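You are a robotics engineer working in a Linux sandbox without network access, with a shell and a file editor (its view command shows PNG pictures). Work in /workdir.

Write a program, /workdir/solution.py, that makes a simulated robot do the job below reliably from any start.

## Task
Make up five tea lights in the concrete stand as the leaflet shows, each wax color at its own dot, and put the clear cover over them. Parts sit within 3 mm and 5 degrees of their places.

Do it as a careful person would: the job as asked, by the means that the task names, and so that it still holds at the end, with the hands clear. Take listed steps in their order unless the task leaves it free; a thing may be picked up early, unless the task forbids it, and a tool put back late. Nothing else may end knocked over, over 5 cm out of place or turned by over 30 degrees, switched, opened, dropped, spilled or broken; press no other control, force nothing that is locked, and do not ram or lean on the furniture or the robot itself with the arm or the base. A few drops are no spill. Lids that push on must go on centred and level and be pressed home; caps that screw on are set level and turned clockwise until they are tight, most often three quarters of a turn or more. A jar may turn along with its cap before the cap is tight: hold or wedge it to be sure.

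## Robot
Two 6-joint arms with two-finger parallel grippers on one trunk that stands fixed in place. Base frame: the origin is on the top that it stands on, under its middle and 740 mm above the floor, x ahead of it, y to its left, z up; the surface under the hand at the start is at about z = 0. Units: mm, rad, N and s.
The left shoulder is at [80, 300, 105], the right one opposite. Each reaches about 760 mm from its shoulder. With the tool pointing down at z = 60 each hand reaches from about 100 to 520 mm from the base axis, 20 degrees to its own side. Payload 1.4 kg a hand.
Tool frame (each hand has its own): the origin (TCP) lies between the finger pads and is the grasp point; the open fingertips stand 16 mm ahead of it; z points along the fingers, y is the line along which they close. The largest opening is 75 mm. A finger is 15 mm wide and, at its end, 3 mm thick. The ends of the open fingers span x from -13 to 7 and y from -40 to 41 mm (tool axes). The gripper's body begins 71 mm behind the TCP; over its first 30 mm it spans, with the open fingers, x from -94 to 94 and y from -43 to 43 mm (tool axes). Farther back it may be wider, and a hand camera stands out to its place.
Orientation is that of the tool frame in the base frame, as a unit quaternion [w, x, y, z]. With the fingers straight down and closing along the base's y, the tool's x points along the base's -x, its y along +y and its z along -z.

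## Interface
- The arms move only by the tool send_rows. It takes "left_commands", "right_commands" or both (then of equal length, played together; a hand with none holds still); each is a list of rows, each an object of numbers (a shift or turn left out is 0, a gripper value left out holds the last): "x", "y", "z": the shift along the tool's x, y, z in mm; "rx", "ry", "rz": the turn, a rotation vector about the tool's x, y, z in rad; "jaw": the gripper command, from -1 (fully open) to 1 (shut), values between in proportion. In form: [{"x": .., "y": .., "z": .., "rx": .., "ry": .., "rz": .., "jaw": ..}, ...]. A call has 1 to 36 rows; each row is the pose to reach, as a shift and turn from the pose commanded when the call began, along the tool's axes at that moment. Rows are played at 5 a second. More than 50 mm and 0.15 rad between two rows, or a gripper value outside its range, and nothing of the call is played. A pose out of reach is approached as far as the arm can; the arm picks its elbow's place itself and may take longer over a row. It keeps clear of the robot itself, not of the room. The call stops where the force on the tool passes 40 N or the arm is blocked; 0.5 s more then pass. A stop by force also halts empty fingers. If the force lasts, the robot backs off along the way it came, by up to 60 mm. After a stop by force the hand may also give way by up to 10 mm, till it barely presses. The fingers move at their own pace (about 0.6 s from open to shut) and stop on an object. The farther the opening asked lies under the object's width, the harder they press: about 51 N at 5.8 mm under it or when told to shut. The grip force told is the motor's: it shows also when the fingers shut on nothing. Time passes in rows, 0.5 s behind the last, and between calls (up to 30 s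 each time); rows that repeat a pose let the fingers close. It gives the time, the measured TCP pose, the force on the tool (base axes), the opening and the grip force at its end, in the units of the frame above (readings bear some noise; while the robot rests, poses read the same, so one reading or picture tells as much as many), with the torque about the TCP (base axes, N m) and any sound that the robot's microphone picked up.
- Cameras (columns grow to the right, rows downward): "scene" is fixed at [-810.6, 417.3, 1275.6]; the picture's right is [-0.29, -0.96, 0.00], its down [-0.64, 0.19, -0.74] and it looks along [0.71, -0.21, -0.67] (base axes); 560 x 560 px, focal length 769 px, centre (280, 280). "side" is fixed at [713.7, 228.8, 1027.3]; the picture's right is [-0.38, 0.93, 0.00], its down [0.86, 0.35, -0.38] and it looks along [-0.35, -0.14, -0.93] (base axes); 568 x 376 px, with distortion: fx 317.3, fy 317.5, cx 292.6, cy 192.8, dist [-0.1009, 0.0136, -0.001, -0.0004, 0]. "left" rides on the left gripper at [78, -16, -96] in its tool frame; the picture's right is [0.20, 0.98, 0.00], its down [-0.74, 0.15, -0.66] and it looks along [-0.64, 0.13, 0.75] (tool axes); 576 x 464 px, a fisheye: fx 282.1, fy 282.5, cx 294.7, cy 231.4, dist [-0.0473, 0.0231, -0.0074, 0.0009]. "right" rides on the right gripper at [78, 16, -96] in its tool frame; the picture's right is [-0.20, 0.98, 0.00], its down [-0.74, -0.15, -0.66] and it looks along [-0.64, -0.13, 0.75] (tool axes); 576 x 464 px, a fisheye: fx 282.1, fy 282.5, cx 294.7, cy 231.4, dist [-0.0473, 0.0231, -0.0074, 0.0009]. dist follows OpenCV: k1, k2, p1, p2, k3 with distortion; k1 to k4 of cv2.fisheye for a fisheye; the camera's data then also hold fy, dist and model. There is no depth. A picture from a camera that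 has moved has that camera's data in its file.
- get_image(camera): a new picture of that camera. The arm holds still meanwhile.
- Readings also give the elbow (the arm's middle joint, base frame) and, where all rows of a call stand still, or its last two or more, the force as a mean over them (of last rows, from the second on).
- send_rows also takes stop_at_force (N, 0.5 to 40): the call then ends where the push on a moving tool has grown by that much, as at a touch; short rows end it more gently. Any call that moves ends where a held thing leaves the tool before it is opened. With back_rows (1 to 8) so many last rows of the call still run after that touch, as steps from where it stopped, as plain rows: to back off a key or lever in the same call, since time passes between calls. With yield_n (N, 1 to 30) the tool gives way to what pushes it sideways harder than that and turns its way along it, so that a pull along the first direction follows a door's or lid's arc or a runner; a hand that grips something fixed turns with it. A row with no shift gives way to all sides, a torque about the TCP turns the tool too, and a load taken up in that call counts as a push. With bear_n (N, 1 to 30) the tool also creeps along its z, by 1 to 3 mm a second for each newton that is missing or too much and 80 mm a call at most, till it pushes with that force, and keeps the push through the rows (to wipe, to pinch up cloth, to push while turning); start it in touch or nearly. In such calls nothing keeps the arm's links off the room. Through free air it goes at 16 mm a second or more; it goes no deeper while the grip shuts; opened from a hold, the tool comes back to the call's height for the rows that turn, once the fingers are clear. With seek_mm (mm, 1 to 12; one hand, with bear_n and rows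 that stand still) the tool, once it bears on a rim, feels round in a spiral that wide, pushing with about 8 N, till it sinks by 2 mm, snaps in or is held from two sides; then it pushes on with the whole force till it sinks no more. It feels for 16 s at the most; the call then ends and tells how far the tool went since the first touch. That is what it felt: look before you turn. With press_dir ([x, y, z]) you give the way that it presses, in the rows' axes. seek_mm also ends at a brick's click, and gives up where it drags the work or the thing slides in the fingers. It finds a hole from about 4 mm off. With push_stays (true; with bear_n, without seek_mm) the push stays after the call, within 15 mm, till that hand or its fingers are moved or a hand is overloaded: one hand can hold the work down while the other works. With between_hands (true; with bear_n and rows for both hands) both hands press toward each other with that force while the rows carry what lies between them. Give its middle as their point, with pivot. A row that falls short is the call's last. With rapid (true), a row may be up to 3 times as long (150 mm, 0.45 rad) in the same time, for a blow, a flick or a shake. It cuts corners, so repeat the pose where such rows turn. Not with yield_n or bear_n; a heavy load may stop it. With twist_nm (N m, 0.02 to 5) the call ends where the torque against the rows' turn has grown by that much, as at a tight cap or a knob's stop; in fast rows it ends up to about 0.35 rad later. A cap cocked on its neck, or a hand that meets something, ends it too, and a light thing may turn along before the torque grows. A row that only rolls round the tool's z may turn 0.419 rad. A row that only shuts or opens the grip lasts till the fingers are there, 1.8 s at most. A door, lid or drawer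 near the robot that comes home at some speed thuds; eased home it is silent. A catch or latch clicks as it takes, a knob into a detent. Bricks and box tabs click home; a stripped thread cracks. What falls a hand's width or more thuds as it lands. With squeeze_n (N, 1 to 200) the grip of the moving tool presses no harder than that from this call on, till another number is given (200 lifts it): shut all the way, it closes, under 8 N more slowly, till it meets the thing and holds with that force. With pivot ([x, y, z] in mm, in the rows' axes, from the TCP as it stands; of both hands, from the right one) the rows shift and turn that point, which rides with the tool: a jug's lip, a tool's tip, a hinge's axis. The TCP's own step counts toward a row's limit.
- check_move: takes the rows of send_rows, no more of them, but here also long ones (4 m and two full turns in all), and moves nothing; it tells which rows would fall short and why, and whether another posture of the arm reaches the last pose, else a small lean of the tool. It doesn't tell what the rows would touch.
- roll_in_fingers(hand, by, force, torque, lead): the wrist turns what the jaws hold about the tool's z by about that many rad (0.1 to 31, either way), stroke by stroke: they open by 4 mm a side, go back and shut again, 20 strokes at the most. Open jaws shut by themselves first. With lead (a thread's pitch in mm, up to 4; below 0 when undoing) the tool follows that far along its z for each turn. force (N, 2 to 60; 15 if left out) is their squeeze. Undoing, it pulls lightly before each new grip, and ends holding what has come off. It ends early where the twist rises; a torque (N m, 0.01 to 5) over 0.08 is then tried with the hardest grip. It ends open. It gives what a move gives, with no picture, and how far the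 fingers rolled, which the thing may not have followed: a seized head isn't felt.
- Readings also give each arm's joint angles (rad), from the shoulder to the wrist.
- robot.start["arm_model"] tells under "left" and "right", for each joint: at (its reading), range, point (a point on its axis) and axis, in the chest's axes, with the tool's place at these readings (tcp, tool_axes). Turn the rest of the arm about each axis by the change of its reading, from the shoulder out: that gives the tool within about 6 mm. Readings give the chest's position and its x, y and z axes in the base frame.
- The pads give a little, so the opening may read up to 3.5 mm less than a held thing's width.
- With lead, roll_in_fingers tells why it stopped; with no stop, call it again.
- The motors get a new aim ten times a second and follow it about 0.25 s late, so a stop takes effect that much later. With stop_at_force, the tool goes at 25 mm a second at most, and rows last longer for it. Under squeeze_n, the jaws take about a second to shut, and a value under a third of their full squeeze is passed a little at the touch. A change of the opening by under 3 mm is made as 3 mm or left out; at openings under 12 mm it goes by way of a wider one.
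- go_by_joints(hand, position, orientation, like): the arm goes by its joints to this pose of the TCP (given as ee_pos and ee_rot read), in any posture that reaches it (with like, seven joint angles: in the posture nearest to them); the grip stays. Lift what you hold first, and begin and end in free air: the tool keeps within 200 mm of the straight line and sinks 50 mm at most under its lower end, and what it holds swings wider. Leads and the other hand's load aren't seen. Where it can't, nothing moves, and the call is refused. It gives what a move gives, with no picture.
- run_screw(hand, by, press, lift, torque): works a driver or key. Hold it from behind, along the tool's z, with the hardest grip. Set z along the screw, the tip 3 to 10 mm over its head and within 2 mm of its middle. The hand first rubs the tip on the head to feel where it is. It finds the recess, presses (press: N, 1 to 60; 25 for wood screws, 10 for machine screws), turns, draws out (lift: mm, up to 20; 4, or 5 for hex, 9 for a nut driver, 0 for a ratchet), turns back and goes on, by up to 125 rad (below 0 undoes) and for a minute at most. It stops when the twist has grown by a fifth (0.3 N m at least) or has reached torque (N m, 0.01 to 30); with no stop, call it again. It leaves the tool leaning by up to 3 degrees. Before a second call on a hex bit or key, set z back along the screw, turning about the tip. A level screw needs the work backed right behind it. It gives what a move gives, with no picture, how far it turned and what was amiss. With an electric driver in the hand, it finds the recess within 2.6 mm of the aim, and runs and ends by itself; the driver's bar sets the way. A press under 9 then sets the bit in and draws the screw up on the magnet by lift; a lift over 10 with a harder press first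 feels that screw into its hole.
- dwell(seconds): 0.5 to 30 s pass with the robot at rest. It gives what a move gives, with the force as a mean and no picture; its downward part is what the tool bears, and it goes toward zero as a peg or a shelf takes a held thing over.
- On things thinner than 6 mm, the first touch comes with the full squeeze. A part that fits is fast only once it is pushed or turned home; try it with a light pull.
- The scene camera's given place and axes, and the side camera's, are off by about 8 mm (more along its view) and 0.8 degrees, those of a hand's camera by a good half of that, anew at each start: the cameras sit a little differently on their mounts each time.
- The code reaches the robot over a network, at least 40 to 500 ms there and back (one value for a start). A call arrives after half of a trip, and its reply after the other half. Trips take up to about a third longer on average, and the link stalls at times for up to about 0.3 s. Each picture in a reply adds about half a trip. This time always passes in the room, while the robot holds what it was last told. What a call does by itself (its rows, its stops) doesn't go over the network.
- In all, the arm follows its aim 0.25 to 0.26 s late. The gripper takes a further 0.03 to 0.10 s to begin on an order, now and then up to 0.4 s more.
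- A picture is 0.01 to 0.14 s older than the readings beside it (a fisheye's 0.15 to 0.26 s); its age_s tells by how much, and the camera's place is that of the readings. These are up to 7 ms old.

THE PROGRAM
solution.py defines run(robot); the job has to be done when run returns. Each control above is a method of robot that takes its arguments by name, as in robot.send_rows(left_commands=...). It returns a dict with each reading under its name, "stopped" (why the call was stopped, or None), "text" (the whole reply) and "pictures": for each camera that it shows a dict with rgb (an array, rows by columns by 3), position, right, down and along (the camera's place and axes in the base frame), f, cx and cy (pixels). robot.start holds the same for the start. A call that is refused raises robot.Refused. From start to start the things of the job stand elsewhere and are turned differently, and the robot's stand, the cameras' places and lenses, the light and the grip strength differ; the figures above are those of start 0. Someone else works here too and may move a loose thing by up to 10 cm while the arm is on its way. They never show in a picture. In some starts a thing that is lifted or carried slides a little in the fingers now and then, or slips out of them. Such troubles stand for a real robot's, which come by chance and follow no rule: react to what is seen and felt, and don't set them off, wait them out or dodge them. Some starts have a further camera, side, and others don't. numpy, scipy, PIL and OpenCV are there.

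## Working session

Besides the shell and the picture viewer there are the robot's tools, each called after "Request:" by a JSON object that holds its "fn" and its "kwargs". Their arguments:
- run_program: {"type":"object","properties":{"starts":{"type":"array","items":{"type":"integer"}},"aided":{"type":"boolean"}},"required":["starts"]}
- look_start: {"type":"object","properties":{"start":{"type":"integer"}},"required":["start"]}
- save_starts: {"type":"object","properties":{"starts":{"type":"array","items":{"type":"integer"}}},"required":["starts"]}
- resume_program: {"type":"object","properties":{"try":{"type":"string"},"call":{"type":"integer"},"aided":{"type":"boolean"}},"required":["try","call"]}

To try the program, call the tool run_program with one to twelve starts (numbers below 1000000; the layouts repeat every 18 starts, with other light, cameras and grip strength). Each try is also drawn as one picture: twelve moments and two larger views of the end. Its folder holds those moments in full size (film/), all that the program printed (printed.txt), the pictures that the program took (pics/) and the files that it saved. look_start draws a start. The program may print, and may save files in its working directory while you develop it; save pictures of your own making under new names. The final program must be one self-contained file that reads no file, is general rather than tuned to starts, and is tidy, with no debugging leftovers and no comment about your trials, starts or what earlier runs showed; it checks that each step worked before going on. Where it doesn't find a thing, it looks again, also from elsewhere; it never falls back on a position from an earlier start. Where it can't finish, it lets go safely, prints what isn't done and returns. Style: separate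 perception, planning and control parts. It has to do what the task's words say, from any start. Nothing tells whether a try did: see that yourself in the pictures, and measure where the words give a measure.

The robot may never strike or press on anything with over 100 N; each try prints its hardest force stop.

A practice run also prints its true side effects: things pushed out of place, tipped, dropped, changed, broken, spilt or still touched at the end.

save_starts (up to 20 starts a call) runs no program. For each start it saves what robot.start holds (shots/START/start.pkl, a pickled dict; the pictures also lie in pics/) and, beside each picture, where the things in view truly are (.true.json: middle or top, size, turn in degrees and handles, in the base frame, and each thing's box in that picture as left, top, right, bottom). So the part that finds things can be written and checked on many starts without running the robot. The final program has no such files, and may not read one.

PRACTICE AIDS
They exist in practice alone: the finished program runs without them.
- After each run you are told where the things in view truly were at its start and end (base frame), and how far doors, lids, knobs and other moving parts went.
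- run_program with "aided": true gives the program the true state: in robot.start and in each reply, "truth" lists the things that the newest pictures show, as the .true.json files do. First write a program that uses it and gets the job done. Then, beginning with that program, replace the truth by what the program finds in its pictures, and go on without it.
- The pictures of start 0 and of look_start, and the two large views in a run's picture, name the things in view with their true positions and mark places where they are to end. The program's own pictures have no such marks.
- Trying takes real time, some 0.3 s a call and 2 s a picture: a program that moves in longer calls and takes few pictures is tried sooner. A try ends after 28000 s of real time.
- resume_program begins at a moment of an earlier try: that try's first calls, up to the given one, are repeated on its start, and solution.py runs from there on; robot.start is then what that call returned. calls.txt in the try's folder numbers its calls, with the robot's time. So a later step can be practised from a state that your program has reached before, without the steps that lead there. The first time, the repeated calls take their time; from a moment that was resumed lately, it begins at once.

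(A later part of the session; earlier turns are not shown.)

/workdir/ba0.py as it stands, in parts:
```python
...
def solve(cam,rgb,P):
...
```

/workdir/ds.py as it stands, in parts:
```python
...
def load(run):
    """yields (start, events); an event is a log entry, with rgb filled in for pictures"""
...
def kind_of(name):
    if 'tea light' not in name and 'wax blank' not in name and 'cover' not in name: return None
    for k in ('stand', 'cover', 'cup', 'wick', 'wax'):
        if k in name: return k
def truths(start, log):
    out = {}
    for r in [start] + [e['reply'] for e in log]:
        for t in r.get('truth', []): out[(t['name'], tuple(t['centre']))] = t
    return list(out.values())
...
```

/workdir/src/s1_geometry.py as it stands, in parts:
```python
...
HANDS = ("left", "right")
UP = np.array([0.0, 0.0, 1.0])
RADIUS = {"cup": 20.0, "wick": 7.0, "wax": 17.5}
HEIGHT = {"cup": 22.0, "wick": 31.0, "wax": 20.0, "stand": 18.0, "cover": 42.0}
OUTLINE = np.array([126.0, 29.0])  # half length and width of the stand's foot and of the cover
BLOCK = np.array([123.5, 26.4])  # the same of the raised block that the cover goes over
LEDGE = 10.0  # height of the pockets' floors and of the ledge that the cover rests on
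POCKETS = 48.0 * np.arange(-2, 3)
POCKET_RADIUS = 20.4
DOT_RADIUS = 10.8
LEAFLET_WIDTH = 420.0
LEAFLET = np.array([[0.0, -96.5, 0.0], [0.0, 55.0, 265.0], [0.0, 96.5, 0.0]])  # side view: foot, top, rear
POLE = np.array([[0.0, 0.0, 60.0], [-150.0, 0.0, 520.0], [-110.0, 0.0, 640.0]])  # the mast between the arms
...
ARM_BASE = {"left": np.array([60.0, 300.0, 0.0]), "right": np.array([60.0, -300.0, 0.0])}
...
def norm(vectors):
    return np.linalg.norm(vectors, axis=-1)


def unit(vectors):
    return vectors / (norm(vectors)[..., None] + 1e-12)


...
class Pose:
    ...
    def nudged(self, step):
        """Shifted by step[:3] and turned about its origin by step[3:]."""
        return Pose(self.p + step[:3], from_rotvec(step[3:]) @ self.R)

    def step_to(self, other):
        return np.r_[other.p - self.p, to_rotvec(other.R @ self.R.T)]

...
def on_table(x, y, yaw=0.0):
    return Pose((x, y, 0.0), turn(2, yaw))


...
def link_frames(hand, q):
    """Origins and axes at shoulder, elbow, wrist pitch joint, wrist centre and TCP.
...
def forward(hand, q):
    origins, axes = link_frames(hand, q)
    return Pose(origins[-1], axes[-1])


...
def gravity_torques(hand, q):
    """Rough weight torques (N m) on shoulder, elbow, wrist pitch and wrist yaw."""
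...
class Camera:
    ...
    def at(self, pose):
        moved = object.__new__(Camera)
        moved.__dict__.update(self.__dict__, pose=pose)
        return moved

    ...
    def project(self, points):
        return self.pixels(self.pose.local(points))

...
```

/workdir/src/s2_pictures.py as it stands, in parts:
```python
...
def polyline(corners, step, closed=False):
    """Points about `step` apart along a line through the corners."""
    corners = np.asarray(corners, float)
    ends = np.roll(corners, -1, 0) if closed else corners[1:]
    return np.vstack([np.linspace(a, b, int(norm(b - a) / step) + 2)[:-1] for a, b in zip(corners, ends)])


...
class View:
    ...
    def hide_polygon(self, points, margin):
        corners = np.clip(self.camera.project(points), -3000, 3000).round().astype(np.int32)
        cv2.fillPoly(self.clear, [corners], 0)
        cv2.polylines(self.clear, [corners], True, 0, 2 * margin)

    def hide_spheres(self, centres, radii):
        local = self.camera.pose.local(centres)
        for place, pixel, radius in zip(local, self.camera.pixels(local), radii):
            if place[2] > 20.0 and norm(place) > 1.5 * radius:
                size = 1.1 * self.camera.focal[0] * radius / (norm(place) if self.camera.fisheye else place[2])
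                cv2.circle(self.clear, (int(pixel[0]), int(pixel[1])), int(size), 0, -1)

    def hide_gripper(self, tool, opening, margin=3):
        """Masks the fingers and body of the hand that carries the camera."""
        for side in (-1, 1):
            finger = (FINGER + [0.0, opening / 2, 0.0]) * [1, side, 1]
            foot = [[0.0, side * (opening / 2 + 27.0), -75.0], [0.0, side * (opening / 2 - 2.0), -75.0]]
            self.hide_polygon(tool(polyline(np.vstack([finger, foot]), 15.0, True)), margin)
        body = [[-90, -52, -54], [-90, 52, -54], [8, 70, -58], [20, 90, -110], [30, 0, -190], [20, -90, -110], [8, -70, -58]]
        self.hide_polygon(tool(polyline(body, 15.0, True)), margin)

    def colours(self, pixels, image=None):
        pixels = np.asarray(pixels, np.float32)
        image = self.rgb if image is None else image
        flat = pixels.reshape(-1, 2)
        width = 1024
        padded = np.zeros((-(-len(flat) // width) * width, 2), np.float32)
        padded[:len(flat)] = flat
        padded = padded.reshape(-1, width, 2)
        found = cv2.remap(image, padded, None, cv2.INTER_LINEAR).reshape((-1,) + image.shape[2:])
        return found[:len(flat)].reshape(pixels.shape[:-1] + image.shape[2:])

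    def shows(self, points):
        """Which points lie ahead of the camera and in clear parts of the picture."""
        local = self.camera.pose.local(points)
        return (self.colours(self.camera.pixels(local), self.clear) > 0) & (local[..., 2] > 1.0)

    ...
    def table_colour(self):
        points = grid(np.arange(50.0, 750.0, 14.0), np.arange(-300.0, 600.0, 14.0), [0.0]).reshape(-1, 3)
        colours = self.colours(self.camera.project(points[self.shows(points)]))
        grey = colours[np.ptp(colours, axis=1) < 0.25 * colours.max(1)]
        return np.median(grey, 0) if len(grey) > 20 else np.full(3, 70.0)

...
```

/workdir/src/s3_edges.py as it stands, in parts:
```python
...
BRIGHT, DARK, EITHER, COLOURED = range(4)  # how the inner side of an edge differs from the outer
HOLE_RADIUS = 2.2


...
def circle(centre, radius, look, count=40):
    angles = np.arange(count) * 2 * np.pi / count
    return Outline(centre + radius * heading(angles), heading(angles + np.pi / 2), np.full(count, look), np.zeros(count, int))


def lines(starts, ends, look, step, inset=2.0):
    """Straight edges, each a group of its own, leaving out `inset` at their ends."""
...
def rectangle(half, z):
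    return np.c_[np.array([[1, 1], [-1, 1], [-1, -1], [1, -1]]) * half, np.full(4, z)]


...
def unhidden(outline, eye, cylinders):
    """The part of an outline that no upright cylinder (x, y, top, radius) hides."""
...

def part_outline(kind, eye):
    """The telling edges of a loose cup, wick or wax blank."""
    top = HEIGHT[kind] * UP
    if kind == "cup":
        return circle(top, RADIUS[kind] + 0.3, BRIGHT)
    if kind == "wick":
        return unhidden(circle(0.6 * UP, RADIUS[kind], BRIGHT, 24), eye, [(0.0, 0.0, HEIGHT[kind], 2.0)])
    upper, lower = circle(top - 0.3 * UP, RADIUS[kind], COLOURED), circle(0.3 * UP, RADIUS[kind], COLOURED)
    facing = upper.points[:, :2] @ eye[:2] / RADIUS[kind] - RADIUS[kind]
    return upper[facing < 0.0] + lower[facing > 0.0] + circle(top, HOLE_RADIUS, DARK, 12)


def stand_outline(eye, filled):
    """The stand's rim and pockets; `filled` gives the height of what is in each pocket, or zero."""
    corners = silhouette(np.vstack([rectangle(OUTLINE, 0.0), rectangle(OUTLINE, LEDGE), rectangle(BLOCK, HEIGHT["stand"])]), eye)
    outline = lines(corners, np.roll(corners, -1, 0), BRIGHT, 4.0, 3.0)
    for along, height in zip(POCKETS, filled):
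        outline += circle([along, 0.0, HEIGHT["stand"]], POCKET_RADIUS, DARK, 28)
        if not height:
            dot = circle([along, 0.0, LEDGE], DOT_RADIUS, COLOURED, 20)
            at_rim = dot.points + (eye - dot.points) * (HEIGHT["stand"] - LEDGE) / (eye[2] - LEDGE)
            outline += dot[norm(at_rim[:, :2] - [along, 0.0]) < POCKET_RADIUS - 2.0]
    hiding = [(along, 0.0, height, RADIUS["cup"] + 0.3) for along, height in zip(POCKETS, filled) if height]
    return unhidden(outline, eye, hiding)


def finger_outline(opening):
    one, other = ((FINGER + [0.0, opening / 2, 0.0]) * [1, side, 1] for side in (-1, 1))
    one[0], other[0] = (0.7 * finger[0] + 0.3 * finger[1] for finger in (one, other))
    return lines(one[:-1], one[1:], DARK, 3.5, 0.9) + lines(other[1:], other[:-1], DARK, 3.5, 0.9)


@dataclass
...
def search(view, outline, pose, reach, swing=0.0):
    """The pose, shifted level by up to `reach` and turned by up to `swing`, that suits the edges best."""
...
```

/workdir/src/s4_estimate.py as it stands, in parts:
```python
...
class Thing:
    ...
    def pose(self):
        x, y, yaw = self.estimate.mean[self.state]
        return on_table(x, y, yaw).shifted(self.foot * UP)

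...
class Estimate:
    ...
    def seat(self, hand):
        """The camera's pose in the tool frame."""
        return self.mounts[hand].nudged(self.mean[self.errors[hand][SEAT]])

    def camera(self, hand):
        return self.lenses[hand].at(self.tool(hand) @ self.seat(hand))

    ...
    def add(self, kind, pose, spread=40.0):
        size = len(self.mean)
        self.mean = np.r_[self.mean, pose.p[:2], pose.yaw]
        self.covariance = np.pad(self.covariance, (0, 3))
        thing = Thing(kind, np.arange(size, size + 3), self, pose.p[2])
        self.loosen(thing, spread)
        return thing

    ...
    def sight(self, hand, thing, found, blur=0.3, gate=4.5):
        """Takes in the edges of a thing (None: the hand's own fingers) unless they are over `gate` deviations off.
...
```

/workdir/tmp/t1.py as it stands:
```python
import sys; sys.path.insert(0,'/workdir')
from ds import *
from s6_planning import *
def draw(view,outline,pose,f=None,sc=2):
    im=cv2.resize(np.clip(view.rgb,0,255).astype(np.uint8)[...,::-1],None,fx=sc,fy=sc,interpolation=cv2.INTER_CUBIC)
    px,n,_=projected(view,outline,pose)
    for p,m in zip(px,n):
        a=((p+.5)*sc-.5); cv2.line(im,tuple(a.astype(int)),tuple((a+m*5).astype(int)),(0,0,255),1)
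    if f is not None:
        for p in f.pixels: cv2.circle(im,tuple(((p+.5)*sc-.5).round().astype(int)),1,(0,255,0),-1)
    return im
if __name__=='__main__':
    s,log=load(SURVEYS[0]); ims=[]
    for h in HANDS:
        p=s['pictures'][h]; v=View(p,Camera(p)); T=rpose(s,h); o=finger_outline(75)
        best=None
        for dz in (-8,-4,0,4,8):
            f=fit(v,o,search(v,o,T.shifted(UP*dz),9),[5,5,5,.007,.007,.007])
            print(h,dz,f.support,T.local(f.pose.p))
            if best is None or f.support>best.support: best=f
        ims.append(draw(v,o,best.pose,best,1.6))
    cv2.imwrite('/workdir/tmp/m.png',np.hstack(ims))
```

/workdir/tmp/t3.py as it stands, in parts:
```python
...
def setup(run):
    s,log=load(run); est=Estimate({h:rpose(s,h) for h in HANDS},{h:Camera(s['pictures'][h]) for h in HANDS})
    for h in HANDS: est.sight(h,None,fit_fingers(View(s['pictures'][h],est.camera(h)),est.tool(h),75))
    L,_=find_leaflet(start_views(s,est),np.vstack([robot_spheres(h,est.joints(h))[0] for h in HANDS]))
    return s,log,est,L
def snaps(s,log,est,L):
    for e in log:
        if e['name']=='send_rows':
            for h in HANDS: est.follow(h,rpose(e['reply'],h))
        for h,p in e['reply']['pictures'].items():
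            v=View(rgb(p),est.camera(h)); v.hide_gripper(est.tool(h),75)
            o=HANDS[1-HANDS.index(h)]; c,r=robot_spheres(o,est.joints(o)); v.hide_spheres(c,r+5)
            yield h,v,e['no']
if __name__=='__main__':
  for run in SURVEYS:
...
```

```bash
cd /workdir && python - <<'E'
t=open('src/s2_pictures.py').read()
t=t.replace("padded = np.zeros((-(-len(flat) // width) * width, 2), np.float32)","padded = np.zeros(((len(flat) // width + 1) * width, 2), np.float32)")
t=t.replace("np.arange(50.0, 750.0, 14.0), np.arange(-300.0, 600.0, 14.0)","np.arange(0.0, 750.0, 12.0), np.arange(-350.0, 560.0, 12.0)")
t=t.replace("grey = colours[np.ptp(colours, axis=1) < 0.25 * colours.max(1)]","grey = colours[(np.ptp(colours, axis=1) < 0.25 * colours.max(1)) & (colours.min(1) > 25.0)]")
t=t.replace('''    def hide_gripper(self''','''    def hide_leaflet(self, pose, margin):
        foot, top, _ = LEAFLET + [0.0, -margin, 0.0]
        side = np.array([LEAFLET_WIDTH / 2 + margin, 0.0, 0.0])
        points = pose(polyline([foot - side, foot + side, top + side, top - side], 15.0, True))
        local = self.camera.pose.local(points)
        if (local[:, 2] > -0.2 * norm(local)).sum() > 2:
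            self.hide_polygon(points[local[:, 2] > -0.2 * norm(local)], 2)

    def hide_gripper(self''')
open('src/s2_pictures.py','w').write(t)
t=open('tmp/t3.py').read()
t=t.replace("            yield h,v","            v.hide_leaflet(L,10); v.hide_spheres(polyline(POLE,30),np.full(50,40.)); v.hide_spheres(np.array([[0,0,20.]]),[55.])\n            yield h,v")
open('tmp/t3.py','w').write(t)
E
cd tmp && python t3.py
```

```text
/workdir/runs/010_start0 [ 340. -374.    0.] -178.37237894352904 [([335.0, -360.0, 133.0], -178.0, [420.0, 193.0, 265.0])]
l3:0.8/406/0.97/0.21/None l5:0.7/390/1.00/0.16/None l7:0.8/82/0.71/0.40/None l9:1.3/13/0.95/0.69/True l11:1.1/11/0.83/0.64/False l13:0.9/23/0.84/0.39/None l21:0.7/429/0.89/0.23/None l23:1.2/9/0.85/0.89/True l25:1.4/6/1.00/0.92/True l29:0.6/460/0.99/0.18/None r36:1.0/24/0.78/0.77/True r38:1.2/13/0.90/0.77/False r40:1.0/5/0.69/0.89/True r42:1.3/14/0.86/0.74/True r44:1.3/9/0.85/0.75/True r46:1.2/10/1.00/0.92/False
    [  0.72 -10.11   0.  ] 1.8985668187687799 0.06
/workdir/runs/010_start11 [ 426. -352.    0.] 178.76283208081685 [([427.0, -351.0, 133.0], 178.0, [420.0, 193.0, 265.0])]
l3:0.7/468/0.94/0.24/None l5:0.7/420/1.00/0.16/None l7:0.9/54/0.79/0.68/True l9:1.1/26/0.88/0.70/False l11:0.8/13/0.71/0.75/False l13:0.7/423/0.98/0.18/None l21:0.7/449/0.94/0.21/None l23:0.9/32/0.78/0.63/False l25:1.2/24/1.00/0.73/False l29:0.6/485/1.00/0.20/None r36:1.2/50/0.86/0.21/None r38:0.9/17/0.55/0.85/False r40:1.4/16/0.92/0.75/False r42:0.7/20/0.40/0.92/False r44:0.9/25/0.66/0.87/False r46:1.2/14/0.91/0.56/False
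    [60.08 25.65  0.  ] 1.1492882830250308 0.06
/workdir/runs/010_start16 [670.  46.   0.] -93.00166746903633 []
l7:1.0/24/0.81/0.65/True l9:1.1/27/0.81/0.83/False l11:0.9/28/0.70/0.27/None l13:0.8/784/0.91/0.33/None l15:0.6/750/0.68/0.22/None l17:0.7/755/0.98/0.22/None l19:0.8/740/0.98/0.21/None l21:1.1/745/0.96/0.25/None l23:0.8/63/0.67/0.29/None l25:1.6/21/1.00/0.78/False l27:0.9/20/0.58/0.75/False l33:0.7/719/1.00/0.20/None l35:0.8/788/1.00/0.27/None l37:0.7/965/0.91/0.21/None r40:1.2/64/0.84/0.72/False r42:0.9/16/0.55/0.78/True r44:1.0/17/0.87/0.85/False r46:1.1/26/0.70/0.89/False r48:1.0/701/1.00/0.16/None r50:0.9/710/0.99/0.27/None r54:1.2/18/0.69/0.95/False r56:1.2/22/0.81/0.90/False r62:0.8/717/0.67/0.13/None
    [-5.43 24.13  0.  ] -0.20412201004358255 0.1
/workdir/runs/010_start17 [472. -90.   0.] -141.13012226002556 [([470.0, -82.0, 133.0], -142.0, [420.0, 193.0, 265.0])]
l3:1.1/14/0.70/0.86/True l5:1.0/12/0.61/0.73/True l7:1.4/4/0.85/0.70/True l9:1.1/3/0.94/0.89/True l13:0.7/521/1.00/0.22/None l29:0.6/586/0.98/0.20/None r36:1.0/18/0.65/0.35/None r38:0.9/18/0.63/0.89/True r40:1.4/12/0.90/0.86/True
    [ 0.33 -5.11  0.  ] 0.3051653575755876 0.12
/workdir/runs/010_start22 [600. -44.   0.] -131.96279753793232 []
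l5:0.8/56/0.72/0.71/True l7:0.7/32/0.43/0.50/None l9:0.8/34/0.51/0.85/False l11:1.5/11/0.94/0.91/False l13:1.0/14/0.84/0.89/False l17:0.6/602/1.00/0.20/None l23:0.9/17/0.48/0.90/False l25:1.5/28/0.98/0.79/False l27:0.9/696/0.86/0.07/None l37:0.7/646/0.97/0.21/None r40:0.6/777/0.80/0.36/None r46:1.3/14/0.95/0.79/False r48:0.9/16/0.65/0.89/False r50:1.3/11/0.83/0.88/False
    [55.72 11.84  0.  ] -4.676577223522453 0.12
/workdir/runs/010_start3 [668. 216.   0.] -92.42870967390557 [([666.0, 217.0, 133.0], -94.0, [420.0, 193.0, 265.0])]
l3:0.8/9/0.48/0.91/True l5:1.4/14/0.86/0.78/True l7:1.1/18/0.77/0.86/True l11:1.6/8/0.93/0.88/True l13:1.2/14/0.89/0.79/True l17:0.8/687/0.91/0.07/None l19:0.8/676/0.96/0.10/None l35:1.0/725/1.00/0.29/None l37:1.0/686/1.00/0.12/None r40:1.0/733/1.00/0.25/None r44:1.2/32/0.79/0.82/True r48:0.9/731/0.96/0.16/None r50:0.8/760/0.98/0.16/None r52:0.9/777/0.96/0.28/None r54:1.5/5/1.00/0.90/False r56:1.1/21/0.99/0.71/False r58:1.3/12/0.79/0.91/False r62:1.0/801/0.95/0.21/None
    [-0.5 12.4  0. ] 0.7568399585854908 0.11
/workdir/runs/010_start31 [652. 214.   0.] -85.55321613233568 [([662.0, 218.0, 133.0], -86.0, [420.0, 193.0, 265.0])]
l3:0.8/26/0.56/0.96/True l5:1.3/12/0.90/0.81/True l7:1.1/10/0.72/0.88/True l11:1.7/9/1.00/0.92/True l13:1.7/7/1.00/0.88/True l17:0.9/723/0.97/0.31/None l19:0.9/709/1.00/0.08/None l25:0.7/6/0.42/0.91/True l33:0.9/743/1.00/0.16/None l35:1.0/721/1.00/0.21/None r38:0.9/718/1.00/0.27/None r42:1.0/25/0.69/0.68/True r46:0.9/708/0.94/0.20/None r48:0.9/759/0.86/0.24/None r50:0.9/717/0.93/0.28/None r52:1.3/8/0.82/0.88/True r54:1.2/10/0.89/0.86/True r56:1.4/8/0.88/0.82/True r60:1.0/748/0.87/0.22/None
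    [-6.79  0.2   0.  ] 0.611806577157171 0.11
/workdir/runs/010_start5 [530. -22.   0.] -135.4005443087173 []
l5:1.0/9/0.75/0.83/True l7:1.0/14/0.68/0.70/True l9:0.9/16/0.50/0.83/True l11:1.1/13/0.69/0.68/True l13:1.0/13/0.78/0.90/True l25:0.7/14/0.48/0.91/True l29:1.1/703/0.90/0.18/None l31:0.7/701/1.00/0.28/None r34:1.0/338/0.79/0.25/None r36:1.0/384/0.71/0.34/None r38:1.2/29/0.86/0.33/None r40:1.3/47/0.76/0.82/False r42:0.6/48/0.43/0.78/False
    [-10.34   8.92   0.  ] -0.09271409494270037 0.12
```

```bash
cd /workdir && cat > tmp/t4.py <<'E'
from t3 import *
DATA={}
for run in SURVEYS:
    s,log,est,L=setup(run); T=[t for t in truths(s,log) if kind_of(t['name']) not in (None,'cover')]
    T.sort(key=lambda t:['stand','wax','cup','wick'].index(kind_of(t['name'])))
    things=[est.add(kind_of(t['name']),on_table(*t['centre'][:2],np.radians(t['yaw']) if 'stand' in t['name'] else 0),.5) for t in T]
    for rep in range(2):
      V=[]
      for h,v,no in snaps(s,log,est,L):
        obs=[]
        for k,th in enumerate(things):
            v.camera=est.camera(h); P=th.pose; eye=P.local(v.camera.pose.p)
            if norm(eye)>400 or eye[2]<.45*norm(eye): continue
            if rep==0 and th.kind in('cup','wick'): continue
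            o=stand_outline(eye,[0]*5) if th.kind=='stand' else part_outline(th.kind,eye)
            if v.shows(P(o.points)).mean()<.6: continue
            r=22 if rep==0 else 5
            f=fit(v,o,search(v,o,P,r,.06*(th.kind=='stand')),[5,5,6,.03,.03,.05] if th.kind=='stand' else [5,5,3,.01,.01,.001],(4,3,2,1.5))
            if f.support>.65 and f.seen>.6:
                est.sight(h,th,f,.5,1e9); obs.append((k,f.outline,f.pixels,f.normals,f.support))
        V.append(dict(h=h,no=no,q=est.q[h].copy(),slack=est.slack[h],cam=est.camera(h),obs=obs))
    DATA[run]=dict(views=V,things=[(th.kind,np.array([*t['centre'][:2],np.radians(t['yaw']) if th.kind=='stand' else 0])) for th,t in zip(things,T)],mounts=est.mounts,mean=est.mean[:46].copy())
    print(run[-8:],[len(v['obs']) for v in V])
    for h in HANDS: e=est.mean[est.errors[h]]; print('   ',np.degrees(e[:11]),e[11:14],np.degrees(e[14:17]))
pickle.dump(DATA,open('/workdir/tmp/obs.pkl','wb'))
E
cd tmp && time python t4.py
```

```text
0_start0 [0, 5, 4, 8, 6, 4, 0, 0, 0, 0, 5, 5, 4, 1, 0, 0, 3, 5, 6, 5, 7, 6, 5, 3]
    [ 0.21  2.02 -1.77  3.2  -1.37  0.66 -0.03 -0.08  0.27  0.92  0.36] [-2.41 -4.35  1.69] [-0.47  0.03 -0.58]
    [ 0.34 -2.67  0.59 -2.34 -1.25  1.38  0.13  0.34  0.65  0.94  0.02] [-0.82  2.76 -1.95] [ 0.11  0.05 -0.23]
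_start11 [0, 2, 4, 8, 3, 2, 0, 0, 0, 0, 5, 4, 3, 0, 0, 0, 7, 8, 4, 3, 6, 5, 1, 4]
    [ 1.16  2.14 -1.28  2.82  0.78  0.01 -0.06 -0.02  0.45  1.    0.24] [-4.08  4.08  7.13] [ 0.31  0.54 -0.78]
    [ 1.9  -2.22  0.4  -2.13  2.95  2.53  0.1   0.25  0.51  0.92 -0.03] [0.67 5.66 0.78] [ 0.22 -0.38 -0.17]
_start16 [3, 7, 7, 5, 6, 4, 0, 0, 0, 0, 1, 5, 3, 5, 2, 0, 0, 0, 5, 6, 8, 9, 2, 3, 5, 5, 5, 4, 1, 0]
    [ 0.69 -0.57 -0.14  0.17  1.79  1.64  0.07  0.09  0.8   1.04  0.15] [-5.31 -1.29 -1.89] [0.14 0.34 0.07]
    [-0.82 -2.43  1.22 -1.36 -2.68  2.25  0.16  0.15  0.75  0.99  0.12] [ 4.43 -4.28  0.71] [-0.47 -0.23 -0.16]
_start17 [3, 8, 3, 5, 1, 0, 2, 3, 2, 1, 1, 2, 2, 0, 5, 7, 5, 7, 2]
    [-0.2   0.29 -1.06  1.1  -0.12  2.91  0.02  0.05  0.61  1.12  0.2 ] [-0.11 -4.74 -2.03] [-0.16  0.15 -0.25]
    [ 0.33 -0.52  0.03 -0.88  0.11  0.1   0.01  0.21  0.76  0.98  0.11] [-5.47  0.1  -2.75] [ 0.16 -0.44  0.54]
_start22 [3, 8, 6, 6, 6, 5, 0, 0, 0, 3, 4, 3, 4, 0, 2, 5, 1, 0, 4, 4, 7, 4, 6, 5]
    [ 0.34 -0.66 -0.11  0.25 -0.13 -4.45  0.07  0.06  0.53  1.04  0.09] [-3.19  0.8  10.41] [-0.2  -0.6   0.22]
    [-0.42 -0.95 -0.39 -0.41 -1.41 -1.52  0.07  0.29  0.7   1.02  0.17] [ 5.34 -1.1  -8.18] [-0.28 -0.51 -0.34]
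0_start3 [2, 9, 8, 6, 5, 4, 1, 0, 1, 1, 3, 5, 0, 2, 2, 0, 0, 0, 4, 6, 7, 6, 1, 1, 2, 8, 8, 5, 2, 0]
    [-0.26 -2.69  0.22 -2.49  0.3  -0.34  0.17  0.27  0.46  0.99 -0.13] [ 3.5  -0.86 -1.11] [-0.5  -0.64 -0.25]
    [ 0.61 -1.36 -0.6  -1.87 -0.61 -3.87  0.11  0.26  0.31  1.01  0.02] [ 2.84  1.17 -7.73] [0.03 0.03 0.61]
_start31 [5, 8, 7, 3, 6, 8, 2, 1, 2, 3, 1, 4, 2, 3, 1, 1, 0, 2, 5, 9, 4, 0, 1, 1, 7, 7, 6, 1, 0]
    [-0.96 -0.23 -0.77  0.48 -1.95  4.95  0.1   0.02  0.38  1.    0.15] [ 5.69  1.31 -8.2 ] [-0.63 -0.44 -0.5 ]
    [-0.08 -1.36 -0.12 -0.9  -1.04  0.33  0.1   0.27  0.43  1.03  0.13] [-1.46  3.68  3.57] [-0.35 -0.4   0.02]
0_start5 [0, 12, 8, 6, 6, 6, 0, 0, 0, 0, 3, 1, 2, 0, 0, 0, 1, 0, 0, 0]
    [ 0.62  3.24 -1.41  3.78 -0.83 -1.53 -0.12 -0.24  0.47  0.98  0.5 ] [-1.24 -2.19 -4.02] [ 0.59 -0.5   0.18]
    [-0.31 -0.61  0.54  3.1   0.82  1.2   0.05  0.21  1.12  1.    0.18] [-5.68  0.8   0.29] [ 0.12 -0.29  0.01]
real	0m38.541s
user	0m50.170s
sys	0m0.759s
```

```bash
cd /workdir && cat > tmp/t5.py <<'E'
from t3 import *
from scipy.optimize import least_squares
from scipy.sparse import lil_matrix
DATA=pickle.load(open('/workdir/tmp/obs.pkl','rb'))
def etype(kind,o):
    P=o.points; r=norm(P[:,:2])
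    if kind=='stand':
        c=np.clip(np.round(P[:,0]/48),-2,2)*48; rad=unit(np.c_[P[:,0]-c,P[:,1],0*c]); out=np.cross(o.tangents,UP)
        ty=np.where(o.look==COLOURED,0,np.where(o.look==DARK,1,np.where(P[:,2]<1,2,np.where(P[:,2]<11,3,4))))
        ty=np.where((ty>=2)&(np.abs(o.tangents[:,1])>.7),ty+3,ty)
        return ty,out
    out=np.cross(o.tangents,UP)
    if kind=='wax': return np.where(o.look==DARK,8,np.where(P[:,2]>10,9,10)),out
    return np.full(len(P),11 if kind=='cup' else 12),out
NAMES='dot pocket foot ledge block footE ledgeE blockE hole waxtop waxfoot cup wick'.split(); K=len(NAMES)
for run,D in DATA.items():
    V=[v for v in D['views'] if len(v['obs'])>=3]; nt=len(D['things'])
    pre=[[(k,o,u,n,*etype(D['things'][k][0],o)) for k,o,u,n,sp in v['obs']] for v in V]
    def un(x): return x[:8].reshape(2,4),x[8:8+K],x[8+K:8+2*K],x[8+2*K:8+2*K+3*nt].reshape(-1,3),x[8+2*K+3*nt:].reshape(-1,6)
    def vres(x,i):
        I,dr,dz,X,C=un(x); v=V[i]; c=v['cam'].at(v['cam'].pose.nudged(C[i]*[1,1,1,.005,.005,.005])); j=I[HANDS.index(v['h'])]
        c.focal=c.focal+j[0]; c.centre=c.centre+j[1:3]; c.dist=c.dist+[j[3]*.003,0,0,0]
        return np.concatenate([((u-c.project(on_table(*(D['things'][k][1]+X[k]*[1,1,.01]))(o.points+out*dr[ty,None]+UP*dz[ty,None])))*n).sum(1) for k,o,u,n,ty,out in pre[i]])
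    N=8+2*K+3*nt+6*len(V); x=np.zeros(N); prior=np.r_[[5,5,5,.01]*2,[1]*K,[.05]+[.6]*(K-1),[.35]*(3*nt),[8]*(6*len(V))]
    for it in range(3):
        H=np.diag(1/prior**2); g=-x/prior**2; R=[]
        for i in range(len(V)):
            idx=np.r_[np.arange(8+2*K),np.concatenate([8+2*K+3*p[0]+np.arange(3) for p in pre[i]]),8+2*K+3*nt+6*i+np.arange(6)]
            r=vres(x,i); J=np.array([(vres(x+1e-4*np.eye(1,N,j)[0],i)-r)/1e-4 for j in idx]).T; w=1/(1+(r/.6)**2)/.5**2
            H[np.ix_(idx,idx)]+=J.T@(J*w[:,None]); g[idx]-=J.T@(w*r); R.append(r)
        x=x+np.linalg.solve(H,g)
    I,dr,dz,X,C=un(x); ty=np.concatenate([p[4] for P in pre for p in P]); R=np.concatenate(R)
    print(run[-8:],'intr',I[:,:3].ravel(),'sd',np.sqrt(np.diag(np.linalg.inv(H)))[:3],'f',V[0]['cam'].focal,V[0]['cam'].centre)
    if run==SURVEYS[0]: print('     ',NAMES)
    print('   dr',dr); print('   dz',dz); print('   rms',np.array([R[ty==k].std() if (ty==k).any() else 0 for k in range(K)]))
    for v,c in zip(V,C): v['free']=v['cam'].pose.nudged(c*[1,1,1,.005,.005,.005])
    print('   cam change',C.std(0)*[1,1,1,.286,.286,.286])
pickle.dump(DATA,open('/workdir/tmp/obs2.pkl','wb'))
E
cd tmp && time python t5.py
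```

```text
0_start0 intr [ 0.75 -0.14  0.27 -0.06  0.78  0.62] sd [0.29 0.54 0.39] f [282.1 282.5] [294.7 231.4]
      ['dot', 'pocket', 'foot', 'ledge', 'block', 'footE', 'ledgeE', 'blockE', 'hole', 'waxtop', 'waxfoot', 'cup', 'wick']
   dr [-0.32  0.37 -1.41 -0.31 -0.18 -0.64 -0.07 -0.44 -0.23  0.47  0.19  0.48  0.12]
   dz [ 0.02 -1.   -0.69 -1.25  0.    0.45 -0.    0.07 -0.54 -0.79  0.96 -0.64  0.07]
   rms [0.2  0.4  0.37 0.3  0.14 0.43 0.11 0.11 0.21 0.24 0.25 0.46 0.21]
   cam change [1.41 2.19 1.66 0.32 0.32 0.25]
_start11 intr [0.15 1.42 0.87 0.62 0.94 1.24] sd [0.42 0.9  0.56] f [282.1 282.5] [294.7 231.4]
   dr [-0.38  0.34 -0.45 -0.57  0.03 -0.74 -0.34 -0.28 -0.29  0.78  0.18  0.6   0.19]
   dz [ 0.01 -1.06  0.8  -0.36  0.04 -0.22 -0.36  0.25 -0.69 -0.93  0.82 -0.35  0.05]
   rms [0.24 0.56 1.07 0.74 0.18 2.58 0.44 0.12 0.27 0.26 0.33 0.45 0.27]
   cam change [1.97 2.86 1.45 0.37 0.24 0.29]
_start16 intr [1.07 0.79 1.53 0.62 1.52 0.62] sd [0.26 0.54 0.45] f [282.1 282.5] [294.7 231.4]
   dr [-0.23  0.47 -0.81 -0.07 -0.01 -0.9  -0.44 -0.39 -0.22  0.41  0.18  0.23  0.08]
   dz [ 0.03 -1.09 -0.03 -1.02 -0.23  0.06 -0.02  0.09 -0.77 -1.13  0.58 -0.53 -0.13]
   rms [0.22 0.5  0.82 0.34 0.15 0.94 0.13 0.13 0.19 0.15 0.23 0.55 0.16]
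   cam change [1.24 1.42 1.25 0.27 0.24 0.15]
_start17 intr [1.83 1.69 0.84 0.2  0.1  0.34] sd [0.44 0.75 0.61] f [282.1 282.5] [294.7 231.4]
   dr [-0.3   0.48 -0.51 -0.76  0.39 -0.66  0.   -0.05 -0.21  0.52  0.26  0.63  0.15]
   dz [ 0.02 -1.06  0.08  0.08 -0.46  0.2   0.   -0.12 -0.57 -0.98  1.01 -0.95  0.12]
   rms [0.21 0.39 0.43 0.36 0.16 0.36 0.   0.14 0.24 0.2  0.26 0.51 0.21]
   cam change [1.56 1.09 2.44 0.24 0.58 0.15]
_start22 intr [ 0.45  1.05  0.97 -0.51  1.33  0.46] sd [0.29 0.55 0.43] f [282.1 282.5] [294.7 231.4]
   dr [-0.26  0.38 -0.39 -1.4   0.01 -1.52  0.   -0.23 -0.15  0.34  0.16  0.47  0.04]
   dz [ 0.01 -0.86  0.28  1.87 -0.32 -0.75  0.    0.03 -0.67 -1.01  0.69 -0.46 -0.05]
   rms [0.22 0.37 0.42 0.43 0.13 0.85 0.   0.15 0.18 0.13 0.23 0.46 0.17]
   cam change [1.23 1.29 1.88 0.29 0.42 0.1 ]
0_start3 intr [ 1.26 -0.22  0.6   0.58  1.32  1.15] sd [0.25 0.66 0.38] f [282.1 282.5] [294.7 231.4]
   dr [-0.31  0.43 -0.49 -0.24  0.07 -0.56 -0.31 -0.25 -0.2   0.48  0.07  0.35  0.13]
   dz [ 0.01 -1.03  0.38 -1.14  0.04  0.8   0.32  0.28 -0.7  -0.95  0.51 -0.28 -0.12]
   rms [0.26 0.43 1.06 0.33 0.15 1.19 0.36 0.12 0.33 0.2  0.29 0.51 0.21]
   cam change [0.99 2.84 0.98 0.5  0.25 0.24]
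_start31 intr [0.57 1.3  0.85 0.06 1.22 0.13] sd [0.25 0.53 0.38] f [282.1 282.5] [294.7 231.4]
   dr [-0.26  0.43 -0.51 -0.4  -0.19 -0.52 -0.48 -0.33 -0.21  0.39  0.16  0.35 -0.  ]
   dz [ 0.   -1.02  0.36  0.07  0.08  0.71 -0.06  0.07 -0.52 -0.83  0.85 -0.25  0.12]
   rms [0.23 0.39 0.73 0.23 0.19 1.1  0.12 0.11 0.18 0.13 0.21 0.49 0.18]
   cam change [1.89 1.19 1.17 0.18 0.41 0.18]
0_start5 intr [ 1.18 -0.33  1.16  0.    0.    0.  ] sd [0.43 0.7  0.57] f [282.1 282.5] [294.7 231.4]
   dr [-0.29  0.5  -0.55 -0.95  0.07 -1.03  0.   -0.38 -0.29  0.57  0.31  0.44  0.06]
   dz [ 0.02 -1.12  0.39  0.51 -0.29  0.    0.    0.   -0.68 -1.29  0.74 -0.53 -0.07]
   rms [0.2  0.31 1.56 0.99 0.14 2.27 0.   0.08 0.14 0.12 0.21 0.42 0.2 ]
   cam change [1.14 1.65 0.91 0.3  0.31 0.15]
real	0m4.885s
user	0m9.432s
sys	0m0.064s
```

```bash
cd /workdir && python - <<'E'
t=open('src/s3_edges.py').read()
a=t.index("def part_outline"); b=t.index("def finger_outline")
t=t[:a]+'''def part_outline(kind, eye):
    """The telling edges of a loose cup, wick or wax blank, where their rounded rims show them."""
    if kind == "cup":
        return circle(21.5 * UP, 20.75, BRIGHT)
    if kind == "wick":
        return unhidden(circle(0.6 * UP, 7.1, BRIGHT, 24), eye, [(0.0, 0.0, HEIGHT[kind], 2.0)])
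    upper, lower = circle(18.8 * UP, 17.95, COLOURED), circle(UP, 17.7, COLOURED)
    facing = unit(lower.points[:, :2]) @ eye[:2] - RADIUS[kind]
    return upper[facing < 0.0] + lower[facing > 0.0] + circle(19.35 * UP, 2.0, DARK, 12)


def stand_outline(eye, filled):
    """The stand's rim and pockets; `filled` gives the height of what is in each pocket, or zero."""
    block, ledge = rectangle(BLOCK, HEIGHT["stand"]), rectangle(OUTLINE - 0.3, LEDGE - 0.3)
    outline = circle(UP, 0.0, BRIGHT, 0)
    for k in range(4):
        outward = unit(np.cross(block[k] - block[k - 1], UP))
        lean = (eye - block[k]) @ outward / (eye[2] - block[k, 2])
        rim = ledge if -0.3 < lean < 0.05 else block
        if not 0.05 < lean < 0.2:
            outline += lines([rim[k - 1]], [rim[k]], BRIGHT, 3.0 if k % 2 == 0 else 4.5)
    for along, height in zip(POCKETS, filled):
        outline += circle([along, 0.0, HEIGHT["stand"] - 1.0], POCKET_RADIUS, DARK, 24)
        if not height:
            dot = circle([along, 0.0, LEDGE], DOT_RADIUS, COLOURED, 20)
            at_rim = dot.points + (eye - dot.points) * (HEIGHT["stand"] - LEDGE) / (eye[2] - LEDGE)
            outline += dot[norm(at_rim[:, :2] - [along, 0.0]) < POCKET_RADIUS - 2.5]
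    hiding = [(along, 0.0, height, RADIUS["cup"] + 0.7) for along, height in zip(POCKETS, filled) if height]
    return unhidden(outline, eye, hiding)


'''+t[b:]
t=t.replace("HOLE_RADIUS = 2.2\n","")
open('src/s3_edges.py','w').write(t)
t=open('src/s1_geometry.py').read()
t=t.replace("POCKET_RADIUS = 20.4\nDOT_RADIUS = 10.8","POCKET_RADIUS = 20.8\nDOT_RADIUS = 10.5").replace("BLOCK = np.array([123.5, 26.4])","BLOCK = np.array([123.3, 26.4])")
open('src/s1_geometry.py','w').write(t)
E
cd tmp && python t4.py >/dev/null && python t5.py | grep -v dz
```

```text
0_start0 intr [ 0.93  0.25  0.37 -0.02  0.84  0.61] sd [0.27 0.5  0.35] f [282.1 282.5] [294.7 231.4]
      ['dot', 'pocket', 'foot', 'ledge', 'block', 'footE', 'ledgeE', 'blockE', 'hole', 'waxtop', 'waxfoot', 'cup', 'wick']
   dr [-0.02  0.12  0.    0.03 -0.18  0.    0.22 -0.14 -0.03  0.08  0.    0.1   0.02]
   rms [0.19 0.3  0.   0.25 0.14 0.   0.1  0.11 0.21 0.25 0.26 0.49 0.21]
   cam change [1.47 1.93 1.5  0.33 0.31 0.15]
_start11 intr [0.87 1.09 0.79 0.78 1.93 0.63] sd [0.38 0.79 0.49] f [282.1 282.5] [294.7 231.4]
   dr [-0.09  0.08  0.   -0.19  0.04  0.   -0.06  0.14 -0.12  0.43 -0.01  0.16  0.1 ]
   rms [0.21 0.29 0.   0.29 0.14 0.   0.41 0.1  0.29 0.25 0.32 0.48 0.26]
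   cam change [1.82 2.84 1.58 0.4  0.24 0.32]
_start16 intr [1.04 0.84 0.91 0.87 1.49 0.59] sd [0.26 0.55 0.44] f [282.1 282.5] [294.7 231.4]
   dr [ 0.07  0.19  0.    0.26 -0.24  0.   -0.17 -0.11 -0.02 -0.02  0.02 -0.17 -0.02]
   rms [0.2  0.3  0.   0.14 0.15 0.   0.15 0.12 0.18 0.15 0.23 0.54 0.15]
   cam change [1.16 1.3  1.28 0.21 0.23 0.15]
_start17 intr [2.55 2.85 1.83 0.73 0.27 0.67] sd [0.5  0.79 0.69] f [282.1 282.5] [294.7 231.4]
   dr [-0.01  0.16  0.   -0.42 -0.03  0.    0.07 -0.04 -0.03  0.1   0.07  0.29  0.03]
   rms [0.2  0.3  0.   0.29 0.14 0.   0.   0.11 0.24 0.2  0.27 0.51 0.21]
   cam change [0.82 1.09 0.99 0.29 0.21 0.18]
_start22 intr [ 0.75  0.59  0.39 -0.23  0.87  0.09] sd [0.28 0.55 0.42] f [282.1 282.5] [294.7 231.4]
   dr [ 0.04  0.15  0.   -0.64 -0.14  0.   -0.56 -0.14  0.05 -0.09 -0.04  0.09 -0.06]
   rms [0.2  0.31 0.   0.29 0.13 0.   0.08 0.13 0.16 0.13 0.25 0.49 0.16]
   cam change [1.26 1.23 1.74 0.29 0.41 0.09]
0_start3 intr [0.91 0.29 0.15 0.77 1.37 0.95] sd [0.23 0.6  0.35] f [282.1 282.5] [294.7 231.4]
   dr [-0.04  0.17  0.    0.09 -0.02  0.   -0.23  0.07 -0.    0.07 -0.09 -0.05  0.03]
   rms [0.25 0.35 0.   0.32 0.16 0.   0.22 0.14 0.32 0.2  0.3  0.56 0.21]
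   cam change [1.37 2.78 0.99 0.53 0.32 0.23]
_start31 intr [0.6  1.3  0.79 0.2  1.42 0.19] sd [0.24 0.52 0.38] f [282.1 282.5] [294.7 231.4]
   dr [ 0.03  0.16  0.    0.24 -0.15  0.   -0.19 -0.11 -0.01 -0.02 -0.02 -0.04 -0.1 ]
   rms [0.22 0.34 0.   0.11 0.16 0.   0.12 0.12 0.16 0.13 0.21 0.5  0.17]
   cam change [1.9  0.99 1.33 0.15 0.41 0.18]
0_start5 intr [ 1.33 -0.4   1.16  0.    0.    0.  ] sd [0.42 0.66 0.53] f [282.1 282.5] [294.7 231.4]
   dr [ 0.04  0.25  0.   -0.26 -0.15  0.    0.   -0.14 -0.09  0.13  0.12  0.01 -0.04]
   rms [0.18 0.31 0.   0.22 0.14 0.   0.   0.09 0.14 0.11 0.2  0.44 0.2 ]
   cam change [1.09 1.36 0.95 0.25 0.29 0.13]
```

```bash
cd /workdir && cat > tmp/t6.py <<'E'
from t3 import *
from scipy.optimize import minimize
DATA=pickle.load(open('/workdir/tmp/obs.pkl','rb'))
# per view: linear measurement model of (camera nudge 6, things 3*nt, intr 3) about the EKF camera
OUT={}
for run,D in DATA.items():
    nt=len(D['things']); V=[]
    for v in D['views']:
        if len(v['obs'])<2: continue
        N=6+3+3*nt; H=np.zeros((N,N)); g=np.zeros(N)
        for k,o,u,n,sp in v['obs']:
            def res(x):
                c=v['cam'].at(v['cam'].pose.nudged(x[:6])); c.focal=c.focal+x[6]; c.centre=c.centre+x[7:9]
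                return ((u-c.project(on_table(*(D['things'][k][1]+x[9:12]))(o.points)))*n).sum(1)
            r=res(np.zeros(12)); J=-np.array([(res(1e-5*e)-r)/1e-5 for e in np.eye(12)]).T
            b=.3 if D['things'][k][0]=='cup' else .15
            W=np.linalg.inv(.3**2*np.eye(len(r))+b**2*(o.group[:,None]==o.group)*(1+n@n.T)); idx=np.r_[:9,9+3*k+np.arange(3)]
            H[np.ix_(idx,idx)]+=J.T@W@J; g[idx]+=J.T@W@r
        V.append(dict(h=v['h'],q=v['q'],slack=v['slack'],cam=v['cam'].pose,H=H,g=g,no=v['no']))
    OUT[run]=dict(V=V,nt=nt,mounts=D['mounts'],mean=D['mean'])
pickle.dump(OUT,open('/workdir/tmp/lin.pkl','wb'))
E
cat > tmp/t7.py <<'E'
from t3 import *
OUT=pickle.load(open('/workdir/tmp/lin.pkl','rb'))
d=np.radians
def prep():
    for run,D in OUT.items():
        for v in D['V']:
            h=v['h']; m=D['mean'][23*HANDS.index(h):][:23]; q=v['q']; tau=gravity_torques(h,q)
            e0=m[:6]+np.r_[0,m[6:10]*tau,0]; seat=D['mounts'][h].nudged(m[11:17]); C=lambda e,s=np.zeros(6):forward(h,q+e)@seat.nudged(s)
            c0=C(e0); v['Jq']=np.array([c0.step_to(C(e0+1e-5*x))/1e-5 for x in np.eye(6)]).T; v['Js']=np.array([c0.step_to(C(e0,1e-5*x))/1e-5 for x in np.eye(6)]).T
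            v['b']=v['cam'].step_to(c0)-v['Jq']@e0; v['tau']=tau; v['c0']=c0; v['fr']=link_frames(h,q+e0)
prep()
def jt(j,f,mu,sd): return (lambda v:v['Jq'][:,j]*f(v),mu,sd)
def base_terms():
    T={f'off{j}':jt(j,lambda v:1,0,d(s)) for j,s in enumerate([.8,1.8,1.2,2,1.6,2.4])}
    for j,(mu,s) in enumerate([(.05,.1),(.15,.15),(.6,.3),(1,.2)]): T[f'sag{j+1}']=jt(j+1,lambda v,j=j:v['tau'][j],d(mu),d(s))
    T['play0']=jt(0,lambda v:-v['slack'],d(.18),d(.08))
    for j,s in enumerate([.4,.7,.5,.005,.005,.005]): T[f'seat{j}']=(lambda v,j=j:v['Js'][:,j],0,s)
    return T
def evidence(T,passing,show=False):
    tot=0; names=list(T); K=len(T); sol=[]; PASS=[]
    for run,D in OUT.items():
        N=2*(K+3)+3*D['nt']; mu=np.r_[np.tile(np.r_[[T[n][1] for n in names],.7,.9,.6],2),np.zeros(3*D['nt'])]; sd=np.r_[np.tile(np.r_[[T[n][2] for n in names],.6,.6,.6],2),np.tile([.33,.33,.005],D['nt'])]
        H=np.diag(1/sd**2); g=np.zeros(N); keep=[]
        for v in D['V']:
            o=(K+3)*HANDS.index(v['h']); A=np.zeros((len(v['g']),N)); A[:6,o:o+K]=np.array([T[n][0](v) for n in names]).T; A[6:9,o+K:o+K+3]=np.eye(3); A[9:,2*(K+3):]=np.eye(3*D['nt'])
            y=A@mu; y[:6]+=v['b']; B=np.zeros((len(y),6)); B[:6]=v['Jq']*d(passing)
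            gv=v['g']-v['H']@y; tot+=v['g']@y-.5*y@v['H']@y
            M=np.linalg.inv(np.eye(6)+B.T@v['H']@B); HB=v['H']@B; tot+=.5*gv@B@M@B.T@gv+.5*np.linalg.slogdet(M)[1]
            H+=A.T@(v['H']-HB@M@HB.T)@A; g+=A.T@(gv-HB@M@B.T@gv); keep.append((v,A,B,M,gv))
        x=np.linalg.solve(H,g); tot+=.5*g@x-.5*np.linalg.slogdet(H)[1]-np.log(sd).sum(); sol+=[(mu+x)[:K+3],(mu+x)[K+3:2*K+6]]
        for v,A,B,M,gv in keep: PASS.append((run,v,passing*(M@B.T@(gv-v['H']@A@x))))
    if show:
        S=np.array(sol)
        for i,n in enumerate(names+['f','cx','cy']): k=57.3 if i<K and T[n][2]<.1 else 1; print(f'{n}:{S[:,i].mean()*k:.2f}±{S[:,i].std()*k:.2f}',end='  ')
        print()
    return tot,PASS
def tune(T,p):
    p=np.array(p,float); best=evidence(T,p)[0]
    for f in (2,2,1.4):
        for j in range(6):
            for m in (f,1/f):
                q=p.copy(); q[j]*=m; e=evidence(T,q)[0]
                if e>best: best,p=e,q
    return best,p
if __name__=='__main__':
    T=base_terms(); e0,p=tune(T,[.1,.06,.08,.15,.15,.12]); print(e0,p); _,P=evidence(T,p,True)
    def test(name,**more): print(name,round(evidence({**T,**more},p)[0]-e0,1))
    for j in range(6): test(f'scale{j}',a=jt(j,lambda v:v['q'][j]-[0,.5,1.5,1,0,0][j],0,.005))
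    for j in range(3): test(f'basepos{j}',a=(lambda v:np.eye(6)[j],0,3))
    for j in range(2): test(f'basetilt{j}',a=(lambda v:np.r_[np.cross(np.eye(3)[j],v['c0'].p-ARM_BASE[v['h']]),np.eye(3)[j]],0,.005))
    for j in range(3):
        for a in range(3): test(f'link{j}{a}',a=(lambda v:np.r_[v['fr'][1][j][:,a],0,0,0],0,2))
    for a in range(3): test(f'tool{a}',a=(lambda v:v['Js'][:,a],0,3))
    for j in range(4): test(f'sign{j+1}',a=jt(j+1,lambda v:np.tanh(v['tau'][j]/.05),0,d(.2)))
    for j in (3,4,5):
        for a in (0,1):
            ax=lambda v:[v['fr'][1][0][:,1],v['fr'][1][2][:,0],v['fr'][1][4][:,2]][j-3]
            test(f'com{j}{a}',a=jt(j,lambda v:np.cross(v['fr'][1][4][:,a],-UP)@ax(v),0,d(.3)))
E
cd tmp && python t6.py && time python t7.py | tr '\n' ';'
```

```text
19198.151095206675 [0.56 0.34 0.45 0.21 0.43 0.48];off0:0.21±0.65  off1:-0.37±0.91  off2:-0.29±0.90  off3:-0.07±1.78  off4:-0.41±1.29  off5:0.30±2.27  sag1:0.04±0.04  sag2:0.14±0.10  sag3:0.59±0.11  sag4:1.00±0.00  play0:0.17±0.03  seat0:-0.01±0.34  seat1:0.13±0.14  seat2:-0.02±0.05  seat3:-0.06±0.09  seat4:-0.06±0.29  seat5:-0.01±0.04  f:0.46±0.31  cx:1.00±0.25  cy:0.53±0.25  ;scale0 9.9;scale1 -0.5;scale2 2.2;scale3 -0.1;scale4 -0.0;scale5 -1.9;basepos0 175.3;basepos1 23.0;basepos2 27.0;basetilt0 10.6;basetilt1 92.7;link00 0.0;link01 3.9;link02 29.1;link10 10.7;link11 3.9;link12 35.3;link20 37.3;link21 3.9;link22 -0.4;tool0 30.4;tool1 -10.0;tool2 -1.2;sign1 -0.1;sign2 -0.0;sign3 -2.9;sign4 -0.0;com30 -0.1;com31 -2.6;com40 0.0;com41 -0.0;com50 -0.0;com51 0.5;
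real	0m1.914s
user	0m2.032s
sys	0m0.020s
```

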